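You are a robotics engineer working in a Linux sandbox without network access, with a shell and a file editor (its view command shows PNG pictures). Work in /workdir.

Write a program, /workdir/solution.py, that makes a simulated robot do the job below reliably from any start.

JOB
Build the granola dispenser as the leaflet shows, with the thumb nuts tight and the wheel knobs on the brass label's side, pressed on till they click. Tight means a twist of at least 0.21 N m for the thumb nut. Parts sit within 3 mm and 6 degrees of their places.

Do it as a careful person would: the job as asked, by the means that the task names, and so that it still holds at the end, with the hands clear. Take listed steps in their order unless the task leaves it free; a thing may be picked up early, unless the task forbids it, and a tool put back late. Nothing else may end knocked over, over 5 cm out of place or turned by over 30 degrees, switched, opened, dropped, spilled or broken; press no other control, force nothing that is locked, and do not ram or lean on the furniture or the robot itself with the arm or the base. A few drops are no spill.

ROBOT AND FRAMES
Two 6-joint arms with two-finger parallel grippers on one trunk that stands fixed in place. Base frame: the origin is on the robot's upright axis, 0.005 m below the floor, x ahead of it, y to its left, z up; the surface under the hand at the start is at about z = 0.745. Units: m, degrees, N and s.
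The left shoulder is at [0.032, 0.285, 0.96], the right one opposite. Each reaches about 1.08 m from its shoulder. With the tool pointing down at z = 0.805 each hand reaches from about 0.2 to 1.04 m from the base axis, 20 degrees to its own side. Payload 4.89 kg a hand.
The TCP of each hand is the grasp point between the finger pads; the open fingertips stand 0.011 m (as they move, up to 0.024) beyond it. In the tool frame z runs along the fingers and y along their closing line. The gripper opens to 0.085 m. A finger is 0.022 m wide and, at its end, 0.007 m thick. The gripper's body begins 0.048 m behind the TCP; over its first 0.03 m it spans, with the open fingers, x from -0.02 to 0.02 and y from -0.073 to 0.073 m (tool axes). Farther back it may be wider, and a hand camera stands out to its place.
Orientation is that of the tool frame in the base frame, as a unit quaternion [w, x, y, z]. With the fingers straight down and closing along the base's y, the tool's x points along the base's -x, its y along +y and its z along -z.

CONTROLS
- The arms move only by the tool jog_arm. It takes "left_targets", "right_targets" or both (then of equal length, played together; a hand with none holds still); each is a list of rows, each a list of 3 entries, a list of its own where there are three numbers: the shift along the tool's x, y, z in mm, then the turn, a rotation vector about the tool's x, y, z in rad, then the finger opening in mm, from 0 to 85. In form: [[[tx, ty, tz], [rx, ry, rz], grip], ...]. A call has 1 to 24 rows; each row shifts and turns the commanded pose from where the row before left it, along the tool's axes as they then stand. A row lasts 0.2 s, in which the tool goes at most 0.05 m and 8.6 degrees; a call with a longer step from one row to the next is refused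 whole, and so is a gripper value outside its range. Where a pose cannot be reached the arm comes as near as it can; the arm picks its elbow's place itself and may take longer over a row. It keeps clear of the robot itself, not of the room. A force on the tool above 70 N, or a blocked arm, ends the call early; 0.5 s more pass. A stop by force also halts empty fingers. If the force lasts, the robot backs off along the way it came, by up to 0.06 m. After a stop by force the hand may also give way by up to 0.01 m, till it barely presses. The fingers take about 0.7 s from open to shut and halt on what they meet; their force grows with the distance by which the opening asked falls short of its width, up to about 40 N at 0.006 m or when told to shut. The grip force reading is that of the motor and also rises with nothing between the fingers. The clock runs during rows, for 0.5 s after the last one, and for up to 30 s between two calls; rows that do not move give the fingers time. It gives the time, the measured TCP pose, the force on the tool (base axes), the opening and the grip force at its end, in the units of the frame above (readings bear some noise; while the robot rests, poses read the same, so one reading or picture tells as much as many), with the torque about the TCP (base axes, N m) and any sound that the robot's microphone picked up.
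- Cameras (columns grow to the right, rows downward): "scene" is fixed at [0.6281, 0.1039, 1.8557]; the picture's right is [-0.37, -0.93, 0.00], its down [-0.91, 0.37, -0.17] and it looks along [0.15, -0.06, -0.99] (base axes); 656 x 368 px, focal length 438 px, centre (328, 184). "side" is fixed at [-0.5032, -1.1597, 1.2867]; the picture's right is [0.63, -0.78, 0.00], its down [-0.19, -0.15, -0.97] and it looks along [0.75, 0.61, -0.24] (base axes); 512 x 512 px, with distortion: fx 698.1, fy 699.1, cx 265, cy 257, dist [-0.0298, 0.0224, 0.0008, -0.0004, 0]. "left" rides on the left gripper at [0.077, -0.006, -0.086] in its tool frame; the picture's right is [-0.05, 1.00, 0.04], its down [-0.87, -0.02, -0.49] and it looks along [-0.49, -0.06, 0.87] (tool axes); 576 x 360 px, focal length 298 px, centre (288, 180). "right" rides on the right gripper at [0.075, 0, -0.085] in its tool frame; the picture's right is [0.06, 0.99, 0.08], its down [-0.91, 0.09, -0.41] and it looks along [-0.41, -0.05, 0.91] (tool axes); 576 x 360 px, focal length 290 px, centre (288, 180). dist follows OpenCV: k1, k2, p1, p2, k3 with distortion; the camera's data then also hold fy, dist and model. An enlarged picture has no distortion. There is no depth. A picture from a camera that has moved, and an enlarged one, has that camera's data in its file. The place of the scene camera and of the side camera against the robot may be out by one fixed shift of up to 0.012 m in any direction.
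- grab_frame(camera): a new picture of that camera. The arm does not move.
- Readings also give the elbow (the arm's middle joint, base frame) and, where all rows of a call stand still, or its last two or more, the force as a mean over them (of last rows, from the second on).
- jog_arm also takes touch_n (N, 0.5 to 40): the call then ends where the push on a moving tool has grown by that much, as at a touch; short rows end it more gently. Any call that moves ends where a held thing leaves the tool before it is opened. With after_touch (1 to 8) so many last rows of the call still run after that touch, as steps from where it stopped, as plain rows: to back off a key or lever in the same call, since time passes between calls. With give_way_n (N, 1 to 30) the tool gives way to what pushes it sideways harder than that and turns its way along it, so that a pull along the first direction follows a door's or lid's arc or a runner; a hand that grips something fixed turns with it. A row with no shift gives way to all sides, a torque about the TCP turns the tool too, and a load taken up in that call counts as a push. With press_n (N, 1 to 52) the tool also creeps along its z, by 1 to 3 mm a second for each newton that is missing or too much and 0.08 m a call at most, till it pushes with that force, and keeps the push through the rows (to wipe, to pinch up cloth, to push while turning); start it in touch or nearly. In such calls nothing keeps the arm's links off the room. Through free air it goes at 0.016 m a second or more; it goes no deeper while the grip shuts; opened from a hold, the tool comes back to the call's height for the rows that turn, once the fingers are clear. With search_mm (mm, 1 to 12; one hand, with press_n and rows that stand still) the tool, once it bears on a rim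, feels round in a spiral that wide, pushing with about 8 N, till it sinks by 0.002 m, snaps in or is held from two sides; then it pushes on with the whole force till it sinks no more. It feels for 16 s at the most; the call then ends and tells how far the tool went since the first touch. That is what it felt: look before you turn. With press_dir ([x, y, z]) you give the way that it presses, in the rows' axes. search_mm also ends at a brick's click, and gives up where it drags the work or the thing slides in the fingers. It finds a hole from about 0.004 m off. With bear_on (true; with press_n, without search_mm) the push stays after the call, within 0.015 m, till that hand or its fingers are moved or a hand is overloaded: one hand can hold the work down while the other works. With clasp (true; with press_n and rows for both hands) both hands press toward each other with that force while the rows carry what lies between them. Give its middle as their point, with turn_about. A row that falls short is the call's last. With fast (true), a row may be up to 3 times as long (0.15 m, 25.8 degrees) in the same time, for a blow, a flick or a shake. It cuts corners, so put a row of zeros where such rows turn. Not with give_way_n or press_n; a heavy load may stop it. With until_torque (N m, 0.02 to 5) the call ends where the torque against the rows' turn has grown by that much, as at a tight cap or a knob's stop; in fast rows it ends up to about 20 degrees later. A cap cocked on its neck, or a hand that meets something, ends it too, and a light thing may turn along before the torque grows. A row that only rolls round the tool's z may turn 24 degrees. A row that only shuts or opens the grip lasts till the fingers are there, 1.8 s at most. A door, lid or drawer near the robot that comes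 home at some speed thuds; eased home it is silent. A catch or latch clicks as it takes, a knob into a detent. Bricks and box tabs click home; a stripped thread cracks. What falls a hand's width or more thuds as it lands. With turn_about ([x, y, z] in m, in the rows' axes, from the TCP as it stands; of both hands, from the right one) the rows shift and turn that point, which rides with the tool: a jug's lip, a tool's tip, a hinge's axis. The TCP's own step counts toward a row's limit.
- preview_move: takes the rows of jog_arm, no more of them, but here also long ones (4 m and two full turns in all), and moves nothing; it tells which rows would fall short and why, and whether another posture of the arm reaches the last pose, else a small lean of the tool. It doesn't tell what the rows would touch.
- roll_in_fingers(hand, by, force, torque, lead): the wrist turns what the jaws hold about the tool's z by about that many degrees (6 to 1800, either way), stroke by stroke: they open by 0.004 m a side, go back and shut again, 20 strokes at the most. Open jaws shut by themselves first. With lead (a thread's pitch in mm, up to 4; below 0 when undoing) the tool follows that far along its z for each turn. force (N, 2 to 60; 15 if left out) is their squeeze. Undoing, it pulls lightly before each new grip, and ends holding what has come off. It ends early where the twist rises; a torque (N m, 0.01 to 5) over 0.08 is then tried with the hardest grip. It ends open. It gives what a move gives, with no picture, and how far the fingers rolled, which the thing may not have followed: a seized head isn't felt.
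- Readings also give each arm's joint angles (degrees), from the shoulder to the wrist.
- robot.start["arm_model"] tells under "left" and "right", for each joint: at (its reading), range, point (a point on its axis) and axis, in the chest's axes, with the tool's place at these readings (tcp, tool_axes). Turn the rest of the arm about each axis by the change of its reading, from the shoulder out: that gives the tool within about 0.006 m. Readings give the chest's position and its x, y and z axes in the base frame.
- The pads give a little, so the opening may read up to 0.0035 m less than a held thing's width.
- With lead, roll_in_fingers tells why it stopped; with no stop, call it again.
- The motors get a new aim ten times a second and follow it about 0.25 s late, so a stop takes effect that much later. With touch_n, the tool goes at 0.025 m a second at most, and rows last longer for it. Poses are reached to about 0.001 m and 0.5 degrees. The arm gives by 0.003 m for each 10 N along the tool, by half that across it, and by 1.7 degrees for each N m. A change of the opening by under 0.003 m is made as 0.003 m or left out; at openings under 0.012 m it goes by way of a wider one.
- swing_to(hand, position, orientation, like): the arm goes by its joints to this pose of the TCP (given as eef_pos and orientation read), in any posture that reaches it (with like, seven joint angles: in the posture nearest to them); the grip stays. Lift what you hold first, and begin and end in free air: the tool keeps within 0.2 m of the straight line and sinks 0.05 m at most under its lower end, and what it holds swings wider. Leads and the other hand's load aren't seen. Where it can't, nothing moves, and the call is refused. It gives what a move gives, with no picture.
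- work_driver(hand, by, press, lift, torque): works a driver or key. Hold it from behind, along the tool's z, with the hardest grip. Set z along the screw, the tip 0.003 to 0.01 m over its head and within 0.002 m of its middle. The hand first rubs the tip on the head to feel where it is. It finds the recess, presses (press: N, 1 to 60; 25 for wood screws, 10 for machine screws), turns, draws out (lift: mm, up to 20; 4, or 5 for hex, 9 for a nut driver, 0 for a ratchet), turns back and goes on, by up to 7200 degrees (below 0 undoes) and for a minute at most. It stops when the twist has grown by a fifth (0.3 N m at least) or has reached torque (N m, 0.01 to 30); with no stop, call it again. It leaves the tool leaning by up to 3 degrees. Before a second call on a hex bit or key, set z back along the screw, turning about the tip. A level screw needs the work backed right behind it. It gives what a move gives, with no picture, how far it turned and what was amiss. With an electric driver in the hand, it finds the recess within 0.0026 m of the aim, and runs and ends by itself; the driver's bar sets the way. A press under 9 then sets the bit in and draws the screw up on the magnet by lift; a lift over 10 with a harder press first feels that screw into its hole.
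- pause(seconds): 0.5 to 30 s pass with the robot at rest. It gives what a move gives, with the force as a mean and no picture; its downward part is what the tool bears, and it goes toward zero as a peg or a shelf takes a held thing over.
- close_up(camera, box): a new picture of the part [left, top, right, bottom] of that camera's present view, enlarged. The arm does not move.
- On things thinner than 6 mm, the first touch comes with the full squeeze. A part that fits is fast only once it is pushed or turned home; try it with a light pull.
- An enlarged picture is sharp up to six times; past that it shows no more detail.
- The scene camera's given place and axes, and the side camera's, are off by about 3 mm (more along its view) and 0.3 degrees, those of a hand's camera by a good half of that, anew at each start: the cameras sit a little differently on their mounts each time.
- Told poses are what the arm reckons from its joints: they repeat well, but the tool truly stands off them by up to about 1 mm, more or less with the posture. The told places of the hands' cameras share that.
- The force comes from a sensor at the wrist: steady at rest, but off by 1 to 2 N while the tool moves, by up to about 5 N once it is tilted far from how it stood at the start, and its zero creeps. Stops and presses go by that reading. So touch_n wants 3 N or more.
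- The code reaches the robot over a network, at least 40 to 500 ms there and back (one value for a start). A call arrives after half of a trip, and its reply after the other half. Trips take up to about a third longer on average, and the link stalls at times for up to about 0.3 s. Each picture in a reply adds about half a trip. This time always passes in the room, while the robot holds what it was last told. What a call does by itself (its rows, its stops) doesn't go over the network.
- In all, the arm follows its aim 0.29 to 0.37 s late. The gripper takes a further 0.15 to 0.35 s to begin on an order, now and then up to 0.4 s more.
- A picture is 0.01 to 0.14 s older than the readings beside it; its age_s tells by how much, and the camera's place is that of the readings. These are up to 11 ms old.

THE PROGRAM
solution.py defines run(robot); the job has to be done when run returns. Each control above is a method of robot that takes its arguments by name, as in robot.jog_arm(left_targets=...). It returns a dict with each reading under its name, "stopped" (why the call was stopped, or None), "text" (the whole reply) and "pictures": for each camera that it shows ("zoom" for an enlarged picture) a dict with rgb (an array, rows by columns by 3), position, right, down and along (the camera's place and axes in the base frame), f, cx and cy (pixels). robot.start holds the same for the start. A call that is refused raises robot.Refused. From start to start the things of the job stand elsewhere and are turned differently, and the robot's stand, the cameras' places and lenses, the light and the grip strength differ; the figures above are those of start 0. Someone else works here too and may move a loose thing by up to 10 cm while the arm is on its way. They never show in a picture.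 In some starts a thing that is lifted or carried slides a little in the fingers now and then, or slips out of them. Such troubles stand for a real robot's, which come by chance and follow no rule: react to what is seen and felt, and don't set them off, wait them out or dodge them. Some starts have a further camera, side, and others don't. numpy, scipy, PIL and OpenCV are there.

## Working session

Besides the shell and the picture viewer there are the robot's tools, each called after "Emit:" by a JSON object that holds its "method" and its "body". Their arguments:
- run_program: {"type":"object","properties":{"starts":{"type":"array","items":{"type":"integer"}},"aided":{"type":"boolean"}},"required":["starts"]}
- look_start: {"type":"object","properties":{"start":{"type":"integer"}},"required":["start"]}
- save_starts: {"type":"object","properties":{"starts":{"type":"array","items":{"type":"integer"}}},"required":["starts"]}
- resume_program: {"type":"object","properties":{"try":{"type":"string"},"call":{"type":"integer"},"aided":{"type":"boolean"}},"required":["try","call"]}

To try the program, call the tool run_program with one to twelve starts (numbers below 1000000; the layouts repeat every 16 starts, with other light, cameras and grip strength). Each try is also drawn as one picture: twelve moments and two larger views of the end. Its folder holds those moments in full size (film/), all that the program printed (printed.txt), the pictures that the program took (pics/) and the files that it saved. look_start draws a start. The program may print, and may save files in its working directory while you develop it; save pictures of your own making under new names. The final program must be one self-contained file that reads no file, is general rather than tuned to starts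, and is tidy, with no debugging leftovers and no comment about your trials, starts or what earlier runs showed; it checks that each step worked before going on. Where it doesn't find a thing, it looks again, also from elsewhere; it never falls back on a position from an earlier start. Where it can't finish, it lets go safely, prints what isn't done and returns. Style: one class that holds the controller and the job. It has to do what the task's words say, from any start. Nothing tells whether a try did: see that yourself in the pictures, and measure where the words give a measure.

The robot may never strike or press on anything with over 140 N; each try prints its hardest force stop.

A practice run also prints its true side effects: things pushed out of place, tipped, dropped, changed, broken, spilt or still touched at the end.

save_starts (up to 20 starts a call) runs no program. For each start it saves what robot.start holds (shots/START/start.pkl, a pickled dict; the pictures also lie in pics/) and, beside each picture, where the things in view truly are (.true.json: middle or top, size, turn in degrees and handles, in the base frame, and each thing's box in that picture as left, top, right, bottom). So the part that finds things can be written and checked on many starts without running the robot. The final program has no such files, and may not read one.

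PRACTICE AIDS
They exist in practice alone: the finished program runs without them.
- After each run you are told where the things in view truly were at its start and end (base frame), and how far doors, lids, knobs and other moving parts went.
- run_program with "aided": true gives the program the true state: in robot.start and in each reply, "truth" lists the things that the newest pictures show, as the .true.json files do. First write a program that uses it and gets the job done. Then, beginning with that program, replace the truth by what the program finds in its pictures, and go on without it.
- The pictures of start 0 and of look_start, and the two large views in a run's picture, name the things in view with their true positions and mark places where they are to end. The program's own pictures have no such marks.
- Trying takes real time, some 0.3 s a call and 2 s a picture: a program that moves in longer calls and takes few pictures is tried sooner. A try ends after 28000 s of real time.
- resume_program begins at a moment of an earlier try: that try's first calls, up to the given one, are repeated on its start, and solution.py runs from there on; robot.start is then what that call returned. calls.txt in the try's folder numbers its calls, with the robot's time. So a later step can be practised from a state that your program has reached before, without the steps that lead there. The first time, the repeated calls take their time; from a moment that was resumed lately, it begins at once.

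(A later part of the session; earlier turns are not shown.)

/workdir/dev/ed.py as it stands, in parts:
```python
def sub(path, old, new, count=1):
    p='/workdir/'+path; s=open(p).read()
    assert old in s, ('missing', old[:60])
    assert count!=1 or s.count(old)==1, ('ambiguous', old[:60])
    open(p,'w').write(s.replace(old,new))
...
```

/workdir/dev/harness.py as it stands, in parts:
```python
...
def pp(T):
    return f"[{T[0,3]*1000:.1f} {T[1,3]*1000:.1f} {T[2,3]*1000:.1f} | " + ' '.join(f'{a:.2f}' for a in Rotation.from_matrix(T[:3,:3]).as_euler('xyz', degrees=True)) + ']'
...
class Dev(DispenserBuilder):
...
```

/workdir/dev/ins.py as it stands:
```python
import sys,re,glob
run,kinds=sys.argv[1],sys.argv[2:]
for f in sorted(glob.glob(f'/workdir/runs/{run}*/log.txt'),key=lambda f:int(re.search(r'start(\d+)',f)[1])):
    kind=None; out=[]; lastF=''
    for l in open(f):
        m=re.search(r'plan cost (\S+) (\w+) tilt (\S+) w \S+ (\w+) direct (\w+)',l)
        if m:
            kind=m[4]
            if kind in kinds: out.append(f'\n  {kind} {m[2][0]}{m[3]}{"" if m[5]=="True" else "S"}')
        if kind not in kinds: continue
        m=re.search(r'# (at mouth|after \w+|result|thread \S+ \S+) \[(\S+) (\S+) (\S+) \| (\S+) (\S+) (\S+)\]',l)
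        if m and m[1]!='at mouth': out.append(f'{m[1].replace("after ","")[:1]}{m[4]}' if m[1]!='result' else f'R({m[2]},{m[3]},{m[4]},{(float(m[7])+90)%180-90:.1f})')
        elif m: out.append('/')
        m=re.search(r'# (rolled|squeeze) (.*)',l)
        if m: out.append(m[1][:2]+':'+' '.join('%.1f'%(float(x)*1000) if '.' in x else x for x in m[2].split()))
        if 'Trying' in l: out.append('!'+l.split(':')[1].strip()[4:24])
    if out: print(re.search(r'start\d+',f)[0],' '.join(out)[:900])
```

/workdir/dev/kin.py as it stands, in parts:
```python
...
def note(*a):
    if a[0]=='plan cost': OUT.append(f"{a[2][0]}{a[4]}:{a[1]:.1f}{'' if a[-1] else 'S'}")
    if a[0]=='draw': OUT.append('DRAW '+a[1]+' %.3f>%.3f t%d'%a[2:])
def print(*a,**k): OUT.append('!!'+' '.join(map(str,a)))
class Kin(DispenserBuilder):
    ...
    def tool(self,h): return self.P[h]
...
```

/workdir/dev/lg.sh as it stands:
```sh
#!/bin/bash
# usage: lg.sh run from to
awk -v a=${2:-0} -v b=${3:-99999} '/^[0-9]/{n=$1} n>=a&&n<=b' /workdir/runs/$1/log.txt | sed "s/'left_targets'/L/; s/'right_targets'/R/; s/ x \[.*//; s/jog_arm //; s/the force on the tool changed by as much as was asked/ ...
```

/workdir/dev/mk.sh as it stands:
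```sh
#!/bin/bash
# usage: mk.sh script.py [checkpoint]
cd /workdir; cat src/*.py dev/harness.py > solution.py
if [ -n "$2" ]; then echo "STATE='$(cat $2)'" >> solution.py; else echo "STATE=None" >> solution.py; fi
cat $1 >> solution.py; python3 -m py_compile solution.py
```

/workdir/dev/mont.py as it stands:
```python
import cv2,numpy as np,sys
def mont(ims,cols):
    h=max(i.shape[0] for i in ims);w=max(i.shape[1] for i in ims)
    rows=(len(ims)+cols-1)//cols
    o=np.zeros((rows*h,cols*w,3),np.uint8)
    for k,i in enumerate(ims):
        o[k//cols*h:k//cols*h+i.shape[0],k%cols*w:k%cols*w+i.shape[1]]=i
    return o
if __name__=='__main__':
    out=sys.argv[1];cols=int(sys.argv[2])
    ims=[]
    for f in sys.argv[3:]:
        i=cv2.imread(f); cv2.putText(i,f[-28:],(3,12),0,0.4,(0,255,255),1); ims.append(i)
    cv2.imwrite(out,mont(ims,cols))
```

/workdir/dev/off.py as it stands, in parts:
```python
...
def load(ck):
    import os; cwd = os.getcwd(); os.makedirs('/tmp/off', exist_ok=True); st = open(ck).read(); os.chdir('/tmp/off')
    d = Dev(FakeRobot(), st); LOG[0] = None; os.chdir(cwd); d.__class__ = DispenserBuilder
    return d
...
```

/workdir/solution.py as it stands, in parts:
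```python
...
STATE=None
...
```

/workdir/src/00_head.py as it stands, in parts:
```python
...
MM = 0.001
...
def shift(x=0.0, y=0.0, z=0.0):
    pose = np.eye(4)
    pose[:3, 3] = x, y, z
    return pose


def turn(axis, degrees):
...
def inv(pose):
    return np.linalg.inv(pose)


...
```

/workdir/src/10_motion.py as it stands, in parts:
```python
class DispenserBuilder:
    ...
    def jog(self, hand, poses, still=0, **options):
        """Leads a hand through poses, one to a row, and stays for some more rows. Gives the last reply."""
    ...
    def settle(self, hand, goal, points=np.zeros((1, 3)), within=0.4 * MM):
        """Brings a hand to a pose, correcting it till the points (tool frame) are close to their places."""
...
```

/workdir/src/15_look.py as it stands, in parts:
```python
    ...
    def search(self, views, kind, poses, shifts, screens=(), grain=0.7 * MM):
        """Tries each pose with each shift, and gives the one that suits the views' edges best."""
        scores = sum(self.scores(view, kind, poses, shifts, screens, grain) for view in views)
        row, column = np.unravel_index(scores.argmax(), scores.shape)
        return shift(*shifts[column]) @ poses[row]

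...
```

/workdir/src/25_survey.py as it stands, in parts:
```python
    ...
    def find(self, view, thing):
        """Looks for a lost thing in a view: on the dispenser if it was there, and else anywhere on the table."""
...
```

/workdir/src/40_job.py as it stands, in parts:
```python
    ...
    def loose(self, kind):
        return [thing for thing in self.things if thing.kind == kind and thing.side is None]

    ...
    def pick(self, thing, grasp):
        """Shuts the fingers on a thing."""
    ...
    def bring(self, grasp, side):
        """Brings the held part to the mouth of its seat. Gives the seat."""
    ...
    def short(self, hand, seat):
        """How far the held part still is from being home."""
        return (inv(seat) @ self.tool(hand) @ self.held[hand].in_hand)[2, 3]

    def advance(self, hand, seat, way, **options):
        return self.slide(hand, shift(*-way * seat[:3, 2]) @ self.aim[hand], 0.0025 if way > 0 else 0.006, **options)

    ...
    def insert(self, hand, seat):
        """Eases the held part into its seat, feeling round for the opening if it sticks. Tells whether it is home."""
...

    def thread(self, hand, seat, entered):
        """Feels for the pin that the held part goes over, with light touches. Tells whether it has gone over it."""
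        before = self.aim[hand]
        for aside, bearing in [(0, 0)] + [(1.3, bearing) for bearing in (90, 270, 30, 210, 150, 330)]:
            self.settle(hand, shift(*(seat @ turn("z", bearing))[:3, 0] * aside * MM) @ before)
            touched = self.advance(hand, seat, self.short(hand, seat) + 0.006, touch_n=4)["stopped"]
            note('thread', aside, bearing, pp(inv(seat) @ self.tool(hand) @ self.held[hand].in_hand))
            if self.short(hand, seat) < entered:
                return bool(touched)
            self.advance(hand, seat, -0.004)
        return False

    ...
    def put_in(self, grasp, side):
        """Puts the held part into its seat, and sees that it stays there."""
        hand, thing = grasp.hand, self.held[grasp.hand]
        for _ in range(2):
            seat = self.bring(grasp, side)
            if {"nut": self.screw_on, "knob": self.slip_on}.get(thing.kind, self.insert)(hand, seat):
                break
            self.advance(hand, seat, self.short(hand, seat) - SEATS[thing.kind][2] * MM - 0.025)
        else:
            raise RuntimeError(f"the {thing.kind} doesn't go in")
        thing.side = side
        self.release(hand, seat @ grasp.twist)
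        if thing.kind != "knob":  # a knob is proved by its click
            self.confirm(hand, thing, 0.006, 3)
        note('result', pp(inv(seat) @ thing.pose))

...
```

```bash
cd /workdir && bash dev/lg.sh 029_start83 90 135 | cut -c1-260
```

```text
90 {R: 2} 173.7 r [0.8876, -0.336, 0.7757] F[0.4, -0.2, 1.1] M[0.01, 0.12, 0.02] w0.0716 g0.1 
91 {R: 8} 176.2 r [0.8592, -0.3363, 0.8475] F[1.4, -0.2, 0.2] M[0.02, 0.2, -0.01] w0.0716 g0.1 
92 close_up right, box: [188, 113, 408, 250]}  2.62 times; it has an f, cx and cy of its own
   # fit dish [92] share 0.81 [891.1 -335.6 748.2 | 0.01 -0.01 0.04]
   # look dish moved [0.4 0.6 -0.6 | 0.00 0.00 0.16]
   # result [0.4 0.6 -0.6 | 0.00 0.00 0.16]
   # STEP add (dish, -1) True 176.2 cpu 36
   # checkpoint 92 add (dish, -1)
   # plan cost 0.42 right tilt -10 w 0.058 bridge direct True
93 {R: 14} 180.8 r [0.7178, -0.2054, 0.8976] F[1.3, -1.2, 0.1] M[0.16, 0.18, 0.03] w0.0716 g0.0 
94 {R: 6, touch_n: 12} 184.7 r [0.718, -0.2057, 0.8348] F[1.0, -0.4, 0.4] M[0.03, 0.14, 0.03] w0.0716 g0.1 
95 grab_frame right}  taken
   # fit bridge [95] share 0.91 [720.5 -189.8 733.6 | -0.00 -0.01 79.73]
   # look bridge moved [-1.0 0.1 0.7 | 0.00 -0.00 0.05]
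96 {R: 3} 186.9 r [0.7184, -0.1999, 0.8016] F[0.9, -0.5, 0.1] M[0.04, 0.14, 0.03] w0.0716 g0.0 
97 {R: 11, touch_n: 5} 190.0 r [0.7195, -0.1918, 0.7568] F[1.1, -0.8, 0.8] M[0.09, 0.17, 0.04] w0.0716 g0.0 
98 grab_frame right}  taken
   # fit bridge [98] share 0.87 [720.9 -189.9 733.8 | -0.00 -0.01 79.73]
   # look bridge moved [0.0 -0.4 0.2 | -0.00 -0.00 -0.00]
99 {R: 2} 193.0 r [0.7201, -0.1918, 0.7579] F[0.1, -0.7, 3.0] M[-0.01, 0.04, 0.02] w0.0577 g50.0 
   # width 0.0577 0.05764289748961741
100 {R: 17} 198.2 r [0.8544, -0.4216, 0.9042] F[1.0, -0.3, -3.5] M[0.02, 0.14, 0.0] w0.0577 g50.3 
101 {R: 3, touch_n: 12} 200.1 r [0.8536, -0.4214, 0.8901] F[1.1, 0.0, -2.2] M[-0.01, 0.2, 0.02] w0.0577 g50.2 
102 close_up right, box: [59, 36, 576, 360]}  1.11 times; it has an f, cx and cy of its own
   # fit base [102] share 0.70 [941.9 -334.3 733.0 | 0.01 -0.01 -0.06]
   # look base moved [0.5 2.0 -0.7 | 0.00 -0.00 0.06]
103 grab_frame right}  taken
   # fit bridge [103] share 0.13 [856.9 -420.9 866.7 | 0.29 -0.17 0.16]
   # fit bridge [103] share 0.91 [855.1 -421.0 866.3 | 0.23 0.02 0.07]
   # in hand change [1.3 0.0 0.8 | 0.02 0.14 -0.02]
104 {R: 9, touch_n: 12} 208.0 r [0.9404, -0.3347, 0.8889] F[1.8, -0.6, -3.1] M[0.06, 0.26, 0.03] w0.0577 g50.4 
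105 {R: 4} 209.7 r [0.9406, -0.3347, 0.8697] F[1.4, -0.1, -2.6] M[0.0, 0.23, 0.02] w0.0577 g49.8 
   # miss [0.3 0.3 0.5 | -0.24 -0.28 0.21]
106 {R: 2} 211.0 r [0.9406, -0.3347, 0.8697] F[1.6, -0.3, -2.7] M[0.03, 0.24, 0.04] w0.0577 g50.2 
   # miss [0.3 0.3 0.5 | -0.24 -0.28 0.21]
107 {R: 2} 212.3 r [0.9401, -0.3347, 0.8695] F[1.4, -0.1, -3.7] M[-0.01, 0.2, 0.01] w0.0577 g50.4 
   # miss [-0.2 0.3 0.4 | 0.06 0.29 -0.27]
108 {R: 2} 213.5 r [0.9401, -0.3346, 0.8695] F[1.0, -0.2, -3.7] M[0.0, 0.15, 0.01] w0.0577 g49.9 
   # at mouth [-0.2 -0.1 29.2 | 0.11 -0.29 -0.26]
109 {R: 14, touch_n: 6} 215.3 r [0.9405, -0.3345, 0.8637] F[0.6, -0.4, -2.0] M[0.05, 0.0, 0.03] w0.0577 g50.4 stopped in row 5: TOUCH (line)
   # after descent [0.2 -0.1 23.4 | -0.00 -0.18 -0.27]
110 {R: 12, press_n: 7, press_dir: [0.18, -0.0, 0.98]} 218.6 r [0.9397, -0.3345, 0.8635] F[1.3, -0.8, 2.1] M[0.04, -0.32, 0.06] w0.0577 g50.7 
   # after press [-0.6 -0.1 23.2 | -0.00 -0.18 -0.27]
111 {R: 3, press_n: 8, press_dir: [0.18, -0.0, 0.98], search_mm: 3} 222.6 r [0.9409, -0.3361, 0.8573] F[0.3, -0.3, -1.1] M[0.04, -0.04, 0.01] w0.0577 g49.8 the right tool went since the first touch: [0.0011, -0.0017, -0.0063] | stopped in row 3: it sank and be
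   # after search [-1.6 -1.6 16.9 | 0.23 4.99 -0.58]
112 {R: 6} 224.7 r [0.941, -0.3361, 0.8905] F[0.8, 0.2, -3.2] M[-0.03, 0.12, 0.0] w0.0577 g50.0 
113 {R: 8, touch_n: 12} 231.3 r [0.8558, -0.419, 0.8895] F[1.1, -0.3, -4.1] M[0.04, 0.16, 0.02] w0.0577 g50.3 
114 grab_frame right}  taken
   # fit base [114] share 0.67 [941.9 -334.0 732.6 | 0.02 -0.01 -0.03]
   # look base moved [0.0 0.4 -0.3 | 0.00 -0.00 0.03]
115 grab_frame right}  taken
   # fit bridge [115] share 0.56 [857.3 -418.5 865.2 | 0.16 -0.60 -0.13]
   # fit bridge [115] share 0.91 [857.3 -418.5 866.1 | 0.18 -1.32 -0.14]
   # in hand change [-0.0 -0.0 -0.4 | 0.06 -1.38 0.11]
116 {R: 9, touch_n: 12} 239.1 r [0.9405, -0.3345, 0.8892] F[1.0, 0.2, -3.2] M[-0.04, 0.15, 0.0] w0.0577 g50.2 
117 {R: 4} 240.8 r [0.9412, -0.3344, 0.8688] F[0.4, 0.1, -2.6] M[-0.02, 0.09, 0.0] w0.0577 g50.1 
   # miss [0.4 0.3 0.2 | 0.02 0.06 -0.18]
118 {R: 2} 242.1 r [0.9411, -0.3344, 0.8689] F[0.7, 0.0, -2.7] M[0.0, 0.13, 0.0] w0.0577 g50.1 
   # miss [0.3 0.3 0.4 | 0.02 0.06 -0.18]
119 {R: 2} 243.3 r [0.9406, -0.3344, 0.8685] F[0.5, -0.4, -2.2] M[0.05, 0.14, 0.01] w0.0577 g49.7 
   # miss [-0.3 0.3 0.0 | 0.06 -0.05 0.39]
120 {R: 2} 244.6 r [0.941, -0.3333, 0.8679] F[1.1, -1.0, -2.9] M[0.12, 0.17, 0.01] w0.0577 g50.0 
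   # at mouth [0.1 0.8 28.2 | 0.05 0.05 -0.18]
121 {R: 14, touch_n: 6} 246.5 r [0.941, -0.3339, 0.8634] F[1.1, 0.5, -2.9] M[-0.1, 0.06, 0.0] w0.0577 g50.0 stopped in row 6: TOUCH (line)
   # after descent [0.1 0.2 23.7 | 0.05 0.05 -0.18]
122 {R: 12, press_n: 7, press_dir: [0.15, -0.0, 0.99]} 249.8 r [0.9411, -0.3339, 0.8632] F[-0.8, 0.4, 3.1] M[-0.13, -0.26, 0.01] w0.0577 g49.9 
   # after press [0.3 0.1 23.5 | -0.07 -0.06 -0.18]
123 {R: 3, press_n: 8, press_dir: [0.15, -0.0, 0.99], search_mm: 3} 254.8 r [0.9411, -0.3366, 0.8455] F[-0.5, 0.5, 3.5] M[-0.11, 0.32, 0.02] w0.0577 g50.3 the right tool went since the first touch: [0.0002, -0.0023, -0.0177] | stopped in row 3: it sank and bea
   # after search [-1.8 -2.4 5.8 | 0.26 4.99 -0.15]
124 {R: 8} 257.2 r [0.9413, -0.3362, 0.8896] F[1.2, -0.1, -3.2] M[-0.02, 0.2, -0.02] w0.0577 g50.2 
   # Trying again: the bridge doesnt go in.
125 {R: 13} 261.0 r [0.7203, -0.1906, 0.9067] F[1.8, 1.1, -3.8] M[-0.17, 0.27, 0.03] w0.0577 g50.2 
126 {R: 9, touch_n: 12} 267.2 r [0.7217, -0.1904, 0.7826] F[0.9, 0.3, -2.4] M[-0.08, 0.16, 0.02] w0.0577 g49.9 
127 {R: 17, touch_n: 4} 270.7 r [0.7209, -0.191, 0.7569] F[0.4, 0.7, -1.0] M[-0.45, 0.17, -0.07] w0.0577 g49.9 stopped in row 14: TOUCH (line)
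128 {R: 2} 272.4 r [0.721, -0.1911, 0.757] F[1.0, 0.2, 1.1] M[-0.08, 0.17, 0.01] w0.0719 g0.1 
129 {R: 8} 274.8 r [0.7193, -0.203, 0.8359] F[1.4, 0.5, -0.1] M[-0.09, 0.21, 0.0] w0.0719 g0.1 
130 {R: 24} 280.7 r [0.3415, -0.7357, 1.0708] F[1.6, 0.4, 0.4] M[-0.07, 0.24, 0.02] w0.0719 g0.0 
131 {R: 3} 282.1 r [0.2679, -0.74, 1.0783] F[1.7, -0.3, 0.8] M[0.04, 0.25, 0.02] w0.0719 g0.0 
132 {R: 3, touch_n: 12} 283.6 r [0.2697, -0.739, 1.0796] F[0.5, 0.1, 0.5] M[-0.02, 0.08, 0.0] w0.0719 g0.0 
133 grab_frame scene}  taken
134 close_up scene, box: [0, 0, 164, 92]}  4.00 times; it has an f, cx and cy of its own
135 close_up scene, box: [0, 92, 164, 184]}  4.00 times; it has an f, cx and cy of its own
```

```bash
cd /workdir && ls runs/029_start83 | grep -v "^f_\|^ck" ; cat runs/029_start83/printed.txt | tail -20; python3 dev/ins.py 029 bridge; python3 dev/ins.py 028 bridge; grep "after search\|fit base" runs/029_start83/log.txt
```

```text
calls.txt
film
film.png
log.txt
looks.pkl
pics
printed.txt
solution.py
Trying again: the bridge doesn't go in.
Trying again: the fingers missed the bridge.
Trying again: the bridge doesn't go in.
Trying again: the bridge doesn't sit well in the fingers.
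Trying again: the bridge doesn't sit well in the fingers.
Trying again: the bridge doesn't go in.
Trying again: the bridge doesn't sit well in the fingers.
Not done: bridge, drawing the base near, first nut, second nut, making ready for the chutes, first chute, second chute, first wheel, second wheel, first knob, second knob, making ready for the hoppers, first hopper, second hopper, first lid, second lid.
start71 
  bridge l0 / d5.4 p5.0 s-0.1 R(-0.6,-0.2,0.0,0.0)
start72 
  bridge l0 / d0.1 R(0.9,-0.1,0.0,0.2)
start73 
  bridge l-10 / d20.6 p5.6 s0.4 R(0.4,-1.2,0.7,0.2)
start82 
  bridge l10 / d1.1 R(-0.2,-0.3,0.4,-0.1)
start83 
  bridge r-10 / d23.4 p23.2 s16.9 / d23.7 p23.5 s5.8 !bridge doesn't go in 
  bridge r-10 !fingers missed the b 
  bridge r-10 / d23.7 p23.6 s5.8 / d22.1 p22.0 s8.7 !bridge doesn't go in 
  bridge r-10 / d21.5 p20.3 s5.5 !bridge doesn't sit w 
  bridge r-10 / d24.0 p24.0 s11.2 !bridge doesn't sit w 
  bridge r-10 / d23.9 p23.9 s10.6 / d25.6 p24.3 s14.6 !bridge doesn't go in 
  bridge r-10 / d23.8 p23.6 s10.5 !bridge doesn't sit w 
  bridge r-10 / d23.5 p23.6 s10.8 / d27.2 p27.1 s4.0
start84 
  bridge r0 / d4.7 p0.0 R(0.7,-0.2,-0.0,-0.1)
start85 
  bridge l0 / d10.1 p10.0 s0.3 R(0.3,-0.1,0.2,-0.3)
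start86 
  bridge r-30 !fingers missed the b 
  bridge r-30 / d5.6 p5.6 s5.8 / d-0.2 R(-0.2,0.2,0.1,-0.1)
start87 
  bridge l0 !fingers missed the b 
  bridge l0 / d0.4 R(-0.0,0.2,0.2,0.2)
start88 
  bridge l0 / d9.4 p9.4 s-0.1 R(-0.6,-0.1,0.0,0.0)
start89 
  bridge l-10 / d0.5 R(-0.6,-0.1,0.4,0.1)
start90 
  bridge l0 / d0.0 R(0.6,0.3,-0.2,0.3)
start70 
  bridge r-30 / d0.4 R(0.9,-0.7,0.4,-0.0)
start73 
  bridge l-10 / d10.9 p10.8 s0.9 R(0.2,-0.7,1.2,0.1)
start74 
  bridge l0 / d23.7 p23.7 s2.1 R(-0.7,-1.4,1.2,0.2)
start75 
  bridge r-20 / d10.3 p10.3 s0.6 R(0.8,0.8,0.5,-0.1)
start76 
  bridge r10 / d0.6 R(-0.3,0.1,0.7,-0.2)
start77 
  bridge l-10 !bridge slipped out o 
  bridge l0S 
  bridge l-10 / d12.9 p12.1 s0.4 R(0.3,-1.0,0.6,0.2)
start78 
  bridge l-10 / d18.5 p16.9 s11.8 / d22.5 p19.9 s0.3 R(0.9,1.1,0.5,-0.4)
start79 
  bridge r0 !fingers missed the b 
  bridge r0 / d0.8 R(-0.4,0.4,0.1,-0.1)
start80 
  bridge r0 / d0.1 R(-0.6,-0.0,0.4,-0.1)
start81 
  bridge r-10 / d10.0 p10.0 s0.1 R(-0.3,-0.3,0.3,-0.0)
   # fit base [55] share 0.86 [940.4 -335.7 734.2 | 0.00 -0.00 -0.27]
   # fit base [66] share 0.73 [941.4 -335.9 733.6 | 0.00 -0.01 -0.20]
   # fit base [84] share 0.85 [941.4 -336.3 733.7 | 0.01 -0.01 -0.12]
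   # fit base [102] share 0.70 [941.9 -334.3 733.0 | 0.01 -0.01 -0.06]
   # after search [-1.6 -1.6 16.9 | 0.23 4.99 -0.58]
   # fit base [114] share 0.67 [941.9 -334.0 732.6 | 0.02 -0.01 -0.03]
   # after search [-1.8 -2.4 5.8 | 0.26 4.99 -0.15]
   # fit base [199] share 0.71 [941.8 -334.1 732.8 | 0.02 -0.01 -0.01]
   # after search [-2.1 -2.0 5.8 | 0.32 5.58 -0.03]
   # fit base [211] share 0.72 [942.1 -334.0 732.7 | 0.02 -0.01 -0.04]
   # after search [0.8 -2.0 8.7 | 0.53 -3.48 0.20]
   # fit base [263] share 0.65 [941.8 -334.7 733.1 | 0.02 -0.01 -0.06]
   # after search [-1.9 -1.7 5.5 | 0.44 3.50 -0.69]
   # fit base [275] share 0.71 [941.6 -334.0 732.7 | 0.02 -0.01 -0.18]
   # fit base [318] share 0.69 [941.9 -334.2 732.6 | 0.02 -0.02 -0.05]
   # after search [-2.4 -1.6 11.2 | -0.24 4.39 -0.05]
   # fit base [330] share 0.70 [941.7 -334.3 732.8 | 0.02 -0.02 -0.07]
   # fit base [373] share 0.68 [941.7 -334.2 732.5 | 0.02 -0.02 -0.13]
   # after search [0.6 -1.9 10.6 | 0.26 -3.04 -0.30]
   # fit base [385] share 0.66 [941.9 -334.2 732.6 | 0.02 -0.03 -0.07]
   # after search [-1.6 -0.9 14.6 | 0.18 -0.58 0.65]
   # fit base [437] share 0.68 [941.7 -334.1 732.6 | 0.02 -0.03 -0.09]
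   # after search [0.6 -1.9 10.5 | 0.59 -2.62 -0.01]
   # fit base [447] share 0.69 [941.9 -334.3 732.7 | 0.02 -0.03 -0.06]
   # fit base [490] share 0.70 [941.8 -334.0 732.6 | 0.02 -0.03 -0.08]
   # after search [0.7 -2.6 10.8 | -0.23 -4.95 -0.68]
   # fit base [502] share 0.66 [941.8 -334.1 732.8 | 0.02 -0.03 -0.04]
   # after search [-1.9 -1.9 4.0 | 0.21 6.16 0.06]
```

```bash
cd /workdir && python3 dev/mont.py /tmp/m.jpg 2 runs/029_start83/f_0098* runs/029_start83/f_0102* $(ls runs/029_start83/f_0103* | tail -1) runs/029_start83/f_0114*
```

```text
(no output)
```

View /tmp/m.jpg

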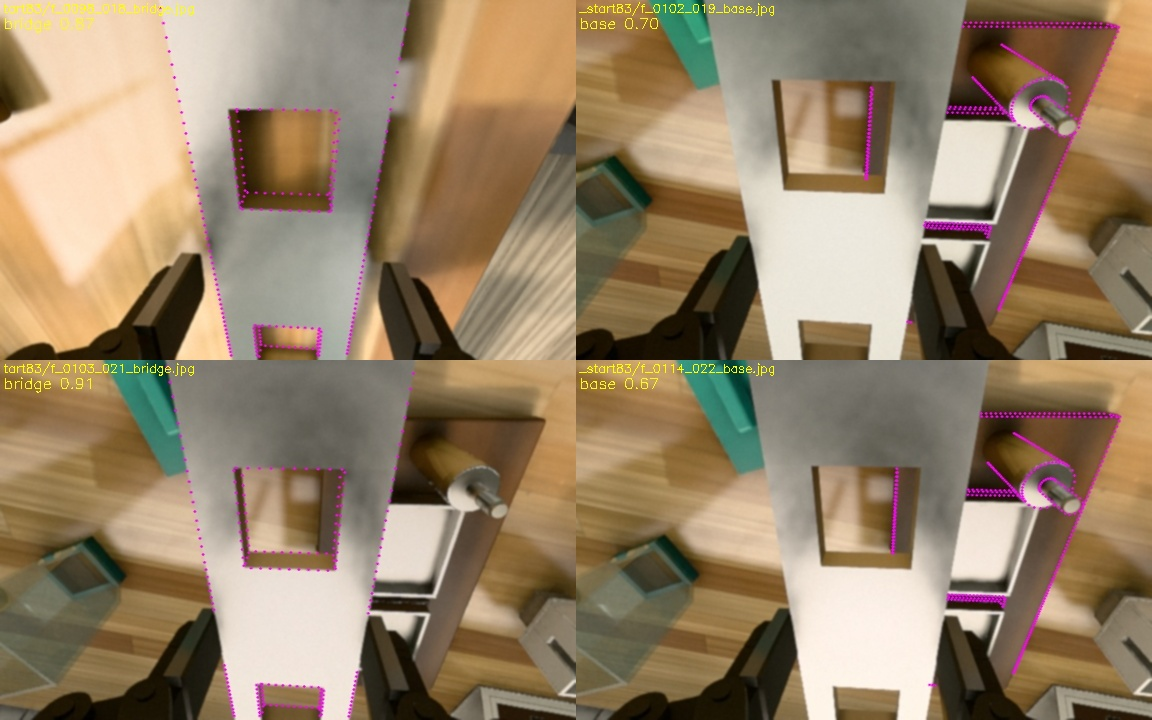

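Emit:
{"method": "save_starts", "body": {"starts": [70,71,72,73,74,75,76,77,78,79,80,81,82,83,84,85,86,87,88,89]}}

```text
shots/70: start.pkl, pics/000_scene.true.json, pics/000_right.true.json, pics/000_left.true.json, pics/000_side.true.json
shots/71: start.pkl, pics/000_scene.true.json, pics/000_right.true.json, pics/000_left.true.json, pics/000_side.true.json
shots/72: start.pkl, pics/000_scene.true.json, pics/000_right.true.json, pics/000_left.true.json, pics/000_side.true.json
shots/73: start.pkl, pics/000_scene.true.json, pics/000_right.true.json, pics/000_left.true.json, pics/000_side.true.json
shots/74: start.pkl, pics/000_scene.true.json, pics/000_right.true.json, pics/000_left.true.json, pics/000_side.true.json
shots/75: start.pkl, pics/000_scene.true.json, pics/000_right.true.json, pics/000_left.true.json, pics/000_side.true.json
shots/76: start.pkl, pics/000_scene.true.json, pics/000_right.true.json, pics/000_left.true.json, pics/000_side.true.json
shots/77: start.pkl, pics/000_scene.true.json, pics/000_right.true.json, pics/000_left.true.json, pics/000_side.true.json
shots/78: start.pkl, pics/000_scene.true.json, pics/000_right.true.json, pics/000_left.true.json, pics/000_side.true.json
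shots/79: start.pkl, pics/000_scene.true.json, pics/000_right.true.json, pics/000_left.true.json, pics/000_side.true.json
shots/80: start.pkl, pics/000_scene.true.json, pics/000_right.true.json, pics/000_left.true.json, pics/000_side.true.json
shots/81: start.pkl, pics/000_scene.true.json, pics/000_right.true.json, pics/000_left.true.json, pics/000_side.true.json
shots/82: start.pkl, pics/000_scene.true.json, pics/000_right.true.json, pics/000_left.true.json, pics/000_side.true.json
shots/83: start.pkl, pics/000_scene.true.json, pics/000_right.true.json, pics/000_left.true.json, pics/000_side.true.json
shots/84: start.pkl, pics/000_scene.true.json, pics/000_right.true.json, pics/000_left.true.json, pics/000_side.true.json
shots/85: start.pkl, pics/000_scene.true.json, pics/000_right.true.json, pics/000_left.true.json, pics/000_side.true.json
shots/86: start.pkl, pics/000_scene.true.json, pics/000_right.true.json, pics/000_left.true.json, pics/000_side.true.json
shots/87: start.pkl, pics/000_scene.true.json, pics/000_right.true.json, pics/000_left.true.json, pics/000_side.true.json
shots/88: start.pkl, pics/000_scene.true.json, pics/000_right.true.json, pics/000_left.true.json, pics/000_side.true.json
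shots/89: start.pkl, pics/000_scene.true.json, pics/000_right.true.json, pics/000_left.true.json, pics/000_side.true.json
```

```bash
cd /workdir && cat > dev/bt.py <<'E'
import glob,json,re,sys
import numpy as np
np.set_printoptions(precision=1,suppress=True,linewidth=200)
for f in sorted(glob.glob('runs/02[89]_*/log.txt'),key=lambda f:int(re.search(r'start(\d+)',f)[1])):
    s=int(re.search(r'start(\d+)',f)[1])
    try: T=json.load(open(f'shots/{s}/pics/000_scene.true.json'))
    except: continue
    if isinstance(T,dict): T=T.get('things',T.get('truth'))
    b=[t for t in T if 'base' in t['name']][0]
    L=open(f).read()
    m=re.search(r'scene error \[.*\] (\S+) (\S+)',L)
    if not m: continue
    out=f"{s} sc {float(m[1])/(b['size'][0]/0.294):.4f} dz {1000*(float(m[2])-b['foot_top_z'][0]):+.1f} "
    c=np.array(b['centre'][:2])*1000; a=np.radians(b['yaw']); R=np.array([[np.cos(a),np.sin(a)],[-np.sin(a),np.cos(a)]])
    seg=L[:L.find("STEP add ('bridge'")]
    n=0;last=None
    for l in seg.split('\n'):
        m=re.search(r'fit (base|bridge) \[\d+\] share (\S+) \[(\S+) (\S+) (\S+) \| \S+ \S+ (\S+)\]',l)
        if m:
            d=R@(np.array([float(m[3]),float(m[4])])-c); t=f"({d[0]:+.1f},{d[1]:+.1f},{(float(m[6])-b['yaw']+90)%180-90:+.1f})"
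            if m[1]=='base' and n<5: out+=t; n+=1
            last=t
        if 'bridge direct True' in l and n<5: out+=' |'
    print(out,'R',last)
E
python3 dev/bt.py; head -c 600 shots/83/pics/000_scene.true.json
```

```text
70 sc 1.0009 dz -0.1 (-0.1,+2.1,-0.4)(+0.3,+1.1,-0.1)(+0.3,+0.7,-0.0)(-0.1,+1.7,-0.4) |(-0.0,+2.1,-0.5) R (+0.9,+1.4,-0.5)
71 sc 1.0018 dz -0.3 (+0.1,+1.3,-0.0)(-0.3,+0.7,-0.0)(-0.4,+1.2,-0.1)(+1.3,-4.5,+0.7)(+1.2,-5.1,+0.7) R (+1.2,-5.1,+0.7)
71 sc 1.0010 dz -0.3 (+0.3,+1.2,+0.0)(-0.5,+0.9,+0.0)(-1.0,+0.1,+0.0) |(-0.8,+0.2,+0.0) R (-1.3,-0.0,+0.0)
72 sc 0.9993 dz +0.3  R (+141.0,-238.8,-36.9)
72 sc 1.0010 dz -0.1 (-0.2,-0.0,+0.3)(+0.8,-0.2,+0.3)(+0.7,-0.2,+0.2) |(+0.1,-0.1,+0.2) R (+0.9,-0.2,+0.5)
73 sc 0.9978 dz +1.0 (+0.7,-0.1,+0.5)(-0.4,+0.4,+0.3)(-0.1,+1.6,+0.2) |(-0.1,+1.3,+0.3) R (+0.0,+0.5,+0.3)
73 sc 0.9961 dz +1.1 (+0.8,-0.4,+0.5)(-0.3,+0.8,+0.3)(+0.4,+1.8,+0.2) |(-0.2,+1.5,+0.3) R (+0.3,+0.3,+0.5)
74 sc 1.0002 dz -0.6 (-0.5,+1.8,-0.5)(+0.6,+1.3,-0.3)(+0.6,+1.0,-0.5) |(+0.8,+2.2,-0.3) R (+0.1,+0.6,-0.1)
75 sc 0.9970 dz -0.2 (-1.1,+1.0,+0.3)(-0.1,+1.0,+0.3)(-0.3,+1.6,+0.3) |(-0.2,+1.1,+0.3) R (+0.6,+1.8,+0.2)
76 sc 1.0019 dz -0.2 (+0.1,+1.2,-0.5)(+0.3,+1.2,-0.5)(+0.2,+0.8,-0.3) |(-0.0,+0.8,-0.5) R (-0.3,+0.9,-0.6)
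77 sc 0.9998 dz -0.3 (+1.3,+0.5,-0.7)(+0.1,+3.0,-0.5)(+0.5,+2.4,-0.5)(-0.3,+2.9,-0.4) | |(-0.1,+3.0,-0.3) R (+0.1,+2.0,-0.2)
78 sc 0.9997 dz -0.1 (+0.7,+0.2,-0.4)(-0.0,+1.0,-0.3)(+0.4,+0.7,-0.2)(+0.4,+1.3,-0.5)(+0.7,+0.8,-0.5) R (+1.0,+1.1,-0.9)
79 sc 0.9993 dz -0.8 (-0.9,+1.0,-0.2)(-0.7,+0.4,-0.3)(-0.5,+1.1,-0.2) | |(-0.3,+1.2,-0.2) R (-0.6,+1.6,-0.3)
80 sc 1.0003 dz +1.0 (+0.4,+1.1,-0.3)(+1.0,+0.2,-0.1)(-0.2,+0.1,-0.2)(-0.3,+0.7,-0.3) |(-0.3,+0.2,-0.2) R (-1.0,+0.2,-0.2)
81 sc 0.9978 dz +0.1 (-0.3,-0.5,+0.1)(+0.8,+0.6,+0.4)(+0.7,+0.5,+0.4)(+0.3,+0.2,+0.6) |(+0.7,-0.2,+0.4) R (+0.4,-0.5,+0.4)
82 sc 0.9984 dz +0.5 (-1.0,+0.4,-0.2)(-0.1,+0.2,+0.2)(+0.0,+0.3,+0.4) |(-0.8,+0.6,+0.1) R (-1.0,+0.4,+0.0)
83 sc 1.0007 dz -0.0 (-0.6,+0.3,-0.3)(+0.4,+0.1,-0.2)(+0.4,-0.3,-0.1) |(+0.9,+1.7,-0.1)(+0.9,+2.0,-0.0) R (-83.6,-82.5,-0.1)
84 sc 0.9966 dz +0.4 (-0.5,-0.1,-0.0)(+0.5,+0.9,+0.0)(+0.3,+0.9,-0.0) |(+0.4,+1.4,+0.0) R (+1.1,+1.2,-0.1)
85 sc 1.0006 dz +0.4 (+0.3,+1.2,+0.2)(+0.3,+0.5,+0.0)(+0.2,+0.4,+0.1) |(+0.9,+0.3,+0.1) R (+1.1,+0.2,-0.2)
86 sc 1.0012 dz +0.2 (-0.2,+0.9,-0.4)(-1.1,+0.5,+0.1)(-0.1,+0.1,+0.3)(-0.9,+1.5,-0.3) | |(-0.8,+1.5,-0.3) R (-0.3,+2.2,-0.2)
87 sc 1.0011 dz -0.9 (+0.3,+0.6,+0.2)(+0.2,+0.5,+0.1)(+0.2,+0.8,-0.2) | |(-0.3,+0.5,-0.0) R (-0.3,+0.7,+0.1)
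88 sc 1.0005 dz +0.5 (-0.1,+1.0,+0.2)(+0.2,+0.8,+0.2)(+0.0,+0.4,+0.2) |(-0.2,+0.2,+0.1) R (-0.8,-0.1,+0.2)
89 sc 0.9972 dz +0.6 (+0.3,-0.2,+0.5)(-0.3,+0.1,+0.4)(-0.6,+0.2,+0.5) |(+0.0,+0.5,+0.3) R (-0.6,+0.3,+0.4)
{"time_s": 0.0, "things": [{"name": "granola dispenser base", "centre": [0.941, -0.336, 0.786], "size": [0.292, 0.14, 0.106], "yaw": 0.0, "tilt": 0, "foot_top_z": [0.733, 0.839], "box": [319, 58, 405, 186]}, {"name": "bridge plate", "centre": [0.721, -0.189, 0.738], "size": [0.282, 0.058, 0.01], "yaw": -100.0, "tilt": 0, "foot_top_z": [0.733, 0.743], "box": [267, 208, 388, 241]}, {"name": "crumb dish", "centre": [0.742, 0.03, 0.741], "size": [0.083, 0.058, 0.016], "yaw": -24.0, "tilt": 0, "foot_top_z": [0.733, 0.749], "box": [218, 220, 250, 259]}, {"name": "granola chute", "centre": [0.964, -0
```

```bash
cd /workdir && cat dev/ed.py && python3 - <<'E'
import sys; sys.path.insert(0,'dev')
from ed import sub
sub('src/40_job.py','''    def thread(self, hand, seat, entered):''','''    def work_down(self, hand, seat):
        """Lowers the held bridge over its studs, moving it to and fro under a light push where it sticks. Tells whether it is home."""
        way = (-self.tool(hand)[:3, :3].T @ seat[:3, 2]).tolist()
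        note('at mouth', pp(inv(seat) @ self.tool(hand) @ self.held[hand].in_hand))
        self.advance(hand, seat, self.short(hand, seat) + 0.005, touch_n=4)
        note('after descent', pp(inv(seat) @ self.tool(hand) @ self.held[hand].in_hand))
        for reach, bearing in itertools.product((2, 3.5), (90, 0, 45, 135)):
            if self.short(hand, seat) < 2 * MM:
                break
            aside = (seat @ turn("z", bearing))[:3, 0] * reach * MM
            swing = np.sin(np.radians(np.arange(0, 361, 20)))
            self.jog(hand, [shift(*aside * part) @ self.aim[hand] for part in swing], still=2, press_n=5, press_dir=way)
            note('after wiggle', pp(inv(seat) @ self.tool(hand) @ self.held[hand].in_hand))
        return abs(self.short(hand, seat)) < 3 * MM

    def thread(self, hand, seat, entered):''')
sub('src/40_job.py','''{"nut": self.screw_on,''','''{"bridge": self.work_down, "nut": self.screw_on,''')
E
cat > dev/br.py <<'E'
def run(robot):
    d = Dev(robot, STATE)
    seat = d.seat('bridge', 0)
    plan = d.plan(d.loose('bridge'), seat)
    d.pick(plan.thing, plan.take)
    hand = plan.take.hand
    for dx, dy, da in OFFS:
        seat = d.bring(plan.leave, 0)
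        d.settle(hand, seat @ shift(dx*MM, dy*MM) @ turn('z', da) @ inv(seat) @ d.aim[hand])
        n = d.robot.n
        ok = d.work_down(hand, seat)
        print(dx, dy, da, ok, d.robot.n - n, pp(inv(seat) @ d.tool(hand) @ d.held[hand].in_hand))
        d.advance(hand, seat, d.short(hand, seat) - 0.05)
OFFS = [(0,0,0), (0,-2,0), (0,-2,0.6), (1.5,-0.5,-0.3), (-2,-2,0.3), (0,-4.5,0), (0,-2,-0.9)]
E
bash dev/mk.sh dev/br.py runs/029_start83/ck_0092.txt
```

```text
def sub(path, old, new, count=1):
    p='/workdir/'+path; s=open(p).read()
    assert old in s, ('missing', old[:60])
    assert count!=1 or s.count(old)==1, ('ambiguous', old[:60])
    open(p,'w').write(s.replace(old,new))
def between(path, a, b, new):
    p='/workdir/'+path; s=open(p).read()
    i=s.index(a); j=s.index(b,i+1) if b else len(s)
    open(p,'w').write(s[:i]+new+s[j:])
```

Emit:
{"method": "resume_program", "body": {"try": "029_start83", "call": 92}}

```text
start 83: the program ran to its end; ended at 549 s after 128 calls; force stops 0; side effects: gd bridge is still touched; picture: runs/031_start83/film.png
truly, at the start (base frame, m): granola dispenser base middle [0.941, -0.336, 0.786], turned 0.0 degrees; bridge plate middle [0.721, -0.189, 0.738], turned -100.0 degrees; crumb dish middle [0.742, 0.03, 0.741], turned -24.0 degrees; granola chute middle [0.964, -0.19, 0.771], turned -5.0 degrees; portion wheel middle [0.917, 0.089, 0.752], turned -128.0 degrees; granola hopper middle [0.919, -0.087, 0.792], turned -159.0 degrees; hopper lid middle [0.907, 0.225, 0.747], turned -25.0 degrees; crumb dish middle [0.635, -0.518, 0.741], turned -147.0 degrees; granola chute middle [0.586, -0.637, 0.771], turned 87.0 degrees; portion wheel middle [0.72, -0.617, 0.752], turned -72.0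 degrees; granola hopper middle [0.935, -0.629, 0.792], turned -68.0 degrees; hopper lid middle [0.785, -0.508, 0.747], turned 18.0 degrees; thumb nut middle [0.818, 0.024, 0.741], turned -55.0 degrees; wheel knob middle [0.727, -0.675, 0.745], turned -124.0 degrees; thumb nut middle [0.934, -0.762, 0.741], turned 49.0 degrees; wheel knob middle [0.825, -0.058, 0.745], turned -71.0 degrees
truly, at the end (base frame, m): granola dispenser base middle [0.944, -0.334, 0.786], turned 0.0 degrees; bridge plate middle [0.944, -0.333, 0.87], turned 179.0 degrees; crumb dish middle [0.994, -0.333, 0.757], turned 0.0 degrees; granola chute middle [0.964, -0.19, 0.771], turned -5.0 degrees; portion wheel middle [0.917, 0.089, 0.752], turned -128.0 degrees; granola hopper middle [0.919, -0.087, 0.792], turned -159.0 degrees; hopper lid middle [0.907, 0.225, 0.747], turned -25.0 degrees; crumb dish middle [0.893, -0.333, 0.757], turned 180.0 degrees; granola chute middle [0.586, -0.637, 0.771], turned 87.0 degrees; portion wheel middle [0.72, -0.617, 0.752], turned -72.0 degrees; granola hopper middle [0.935, -0.629, 0.792], turned -68.0 degrees; hopper lid middle [0.785, -0.508, 0.747], turned 18.0 degrees; thumb nut middle [0.818, 0.024, 0.741], turned -55.0 degrees; wheel knob middle [0.727, -0.675, 0.745], turned -124.0 degrees; thumb nut middle [0.934, -0.762, 0.741], turned 49.0 degrees; wheel knob middle [0.825, -0.058, 0.745], turned -71.0 degrees
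0 0 0 True 7 [0.1 -1.6 0.7 | 0.05 -0.09 -0.17]
0 -2 0 True 4 [-0.1 -2.0 1.3 | -0.03 0.86 0.08]
0 -2 0.6 True 7 [-0.2 -2.0 0.8 | -0.14 0.33 0.09]
1.5 -0.5 -0.3 True 9 [1.8 -1.4 0.3 | 0.02 -0.24 -0.32]
-2 -2 0.3 True 2 [-1.3 -2.3 0.4 | -0.08 -0.14 0.35]
0 -4.5 0 True 2 [-0.6 -3.3 0.7 | 0.14 -0.08 -0.06]
0 -2 -0.9 True 7 [-0.1 -2.8 0.6 | 0.18 -0.24 -0.64]
```

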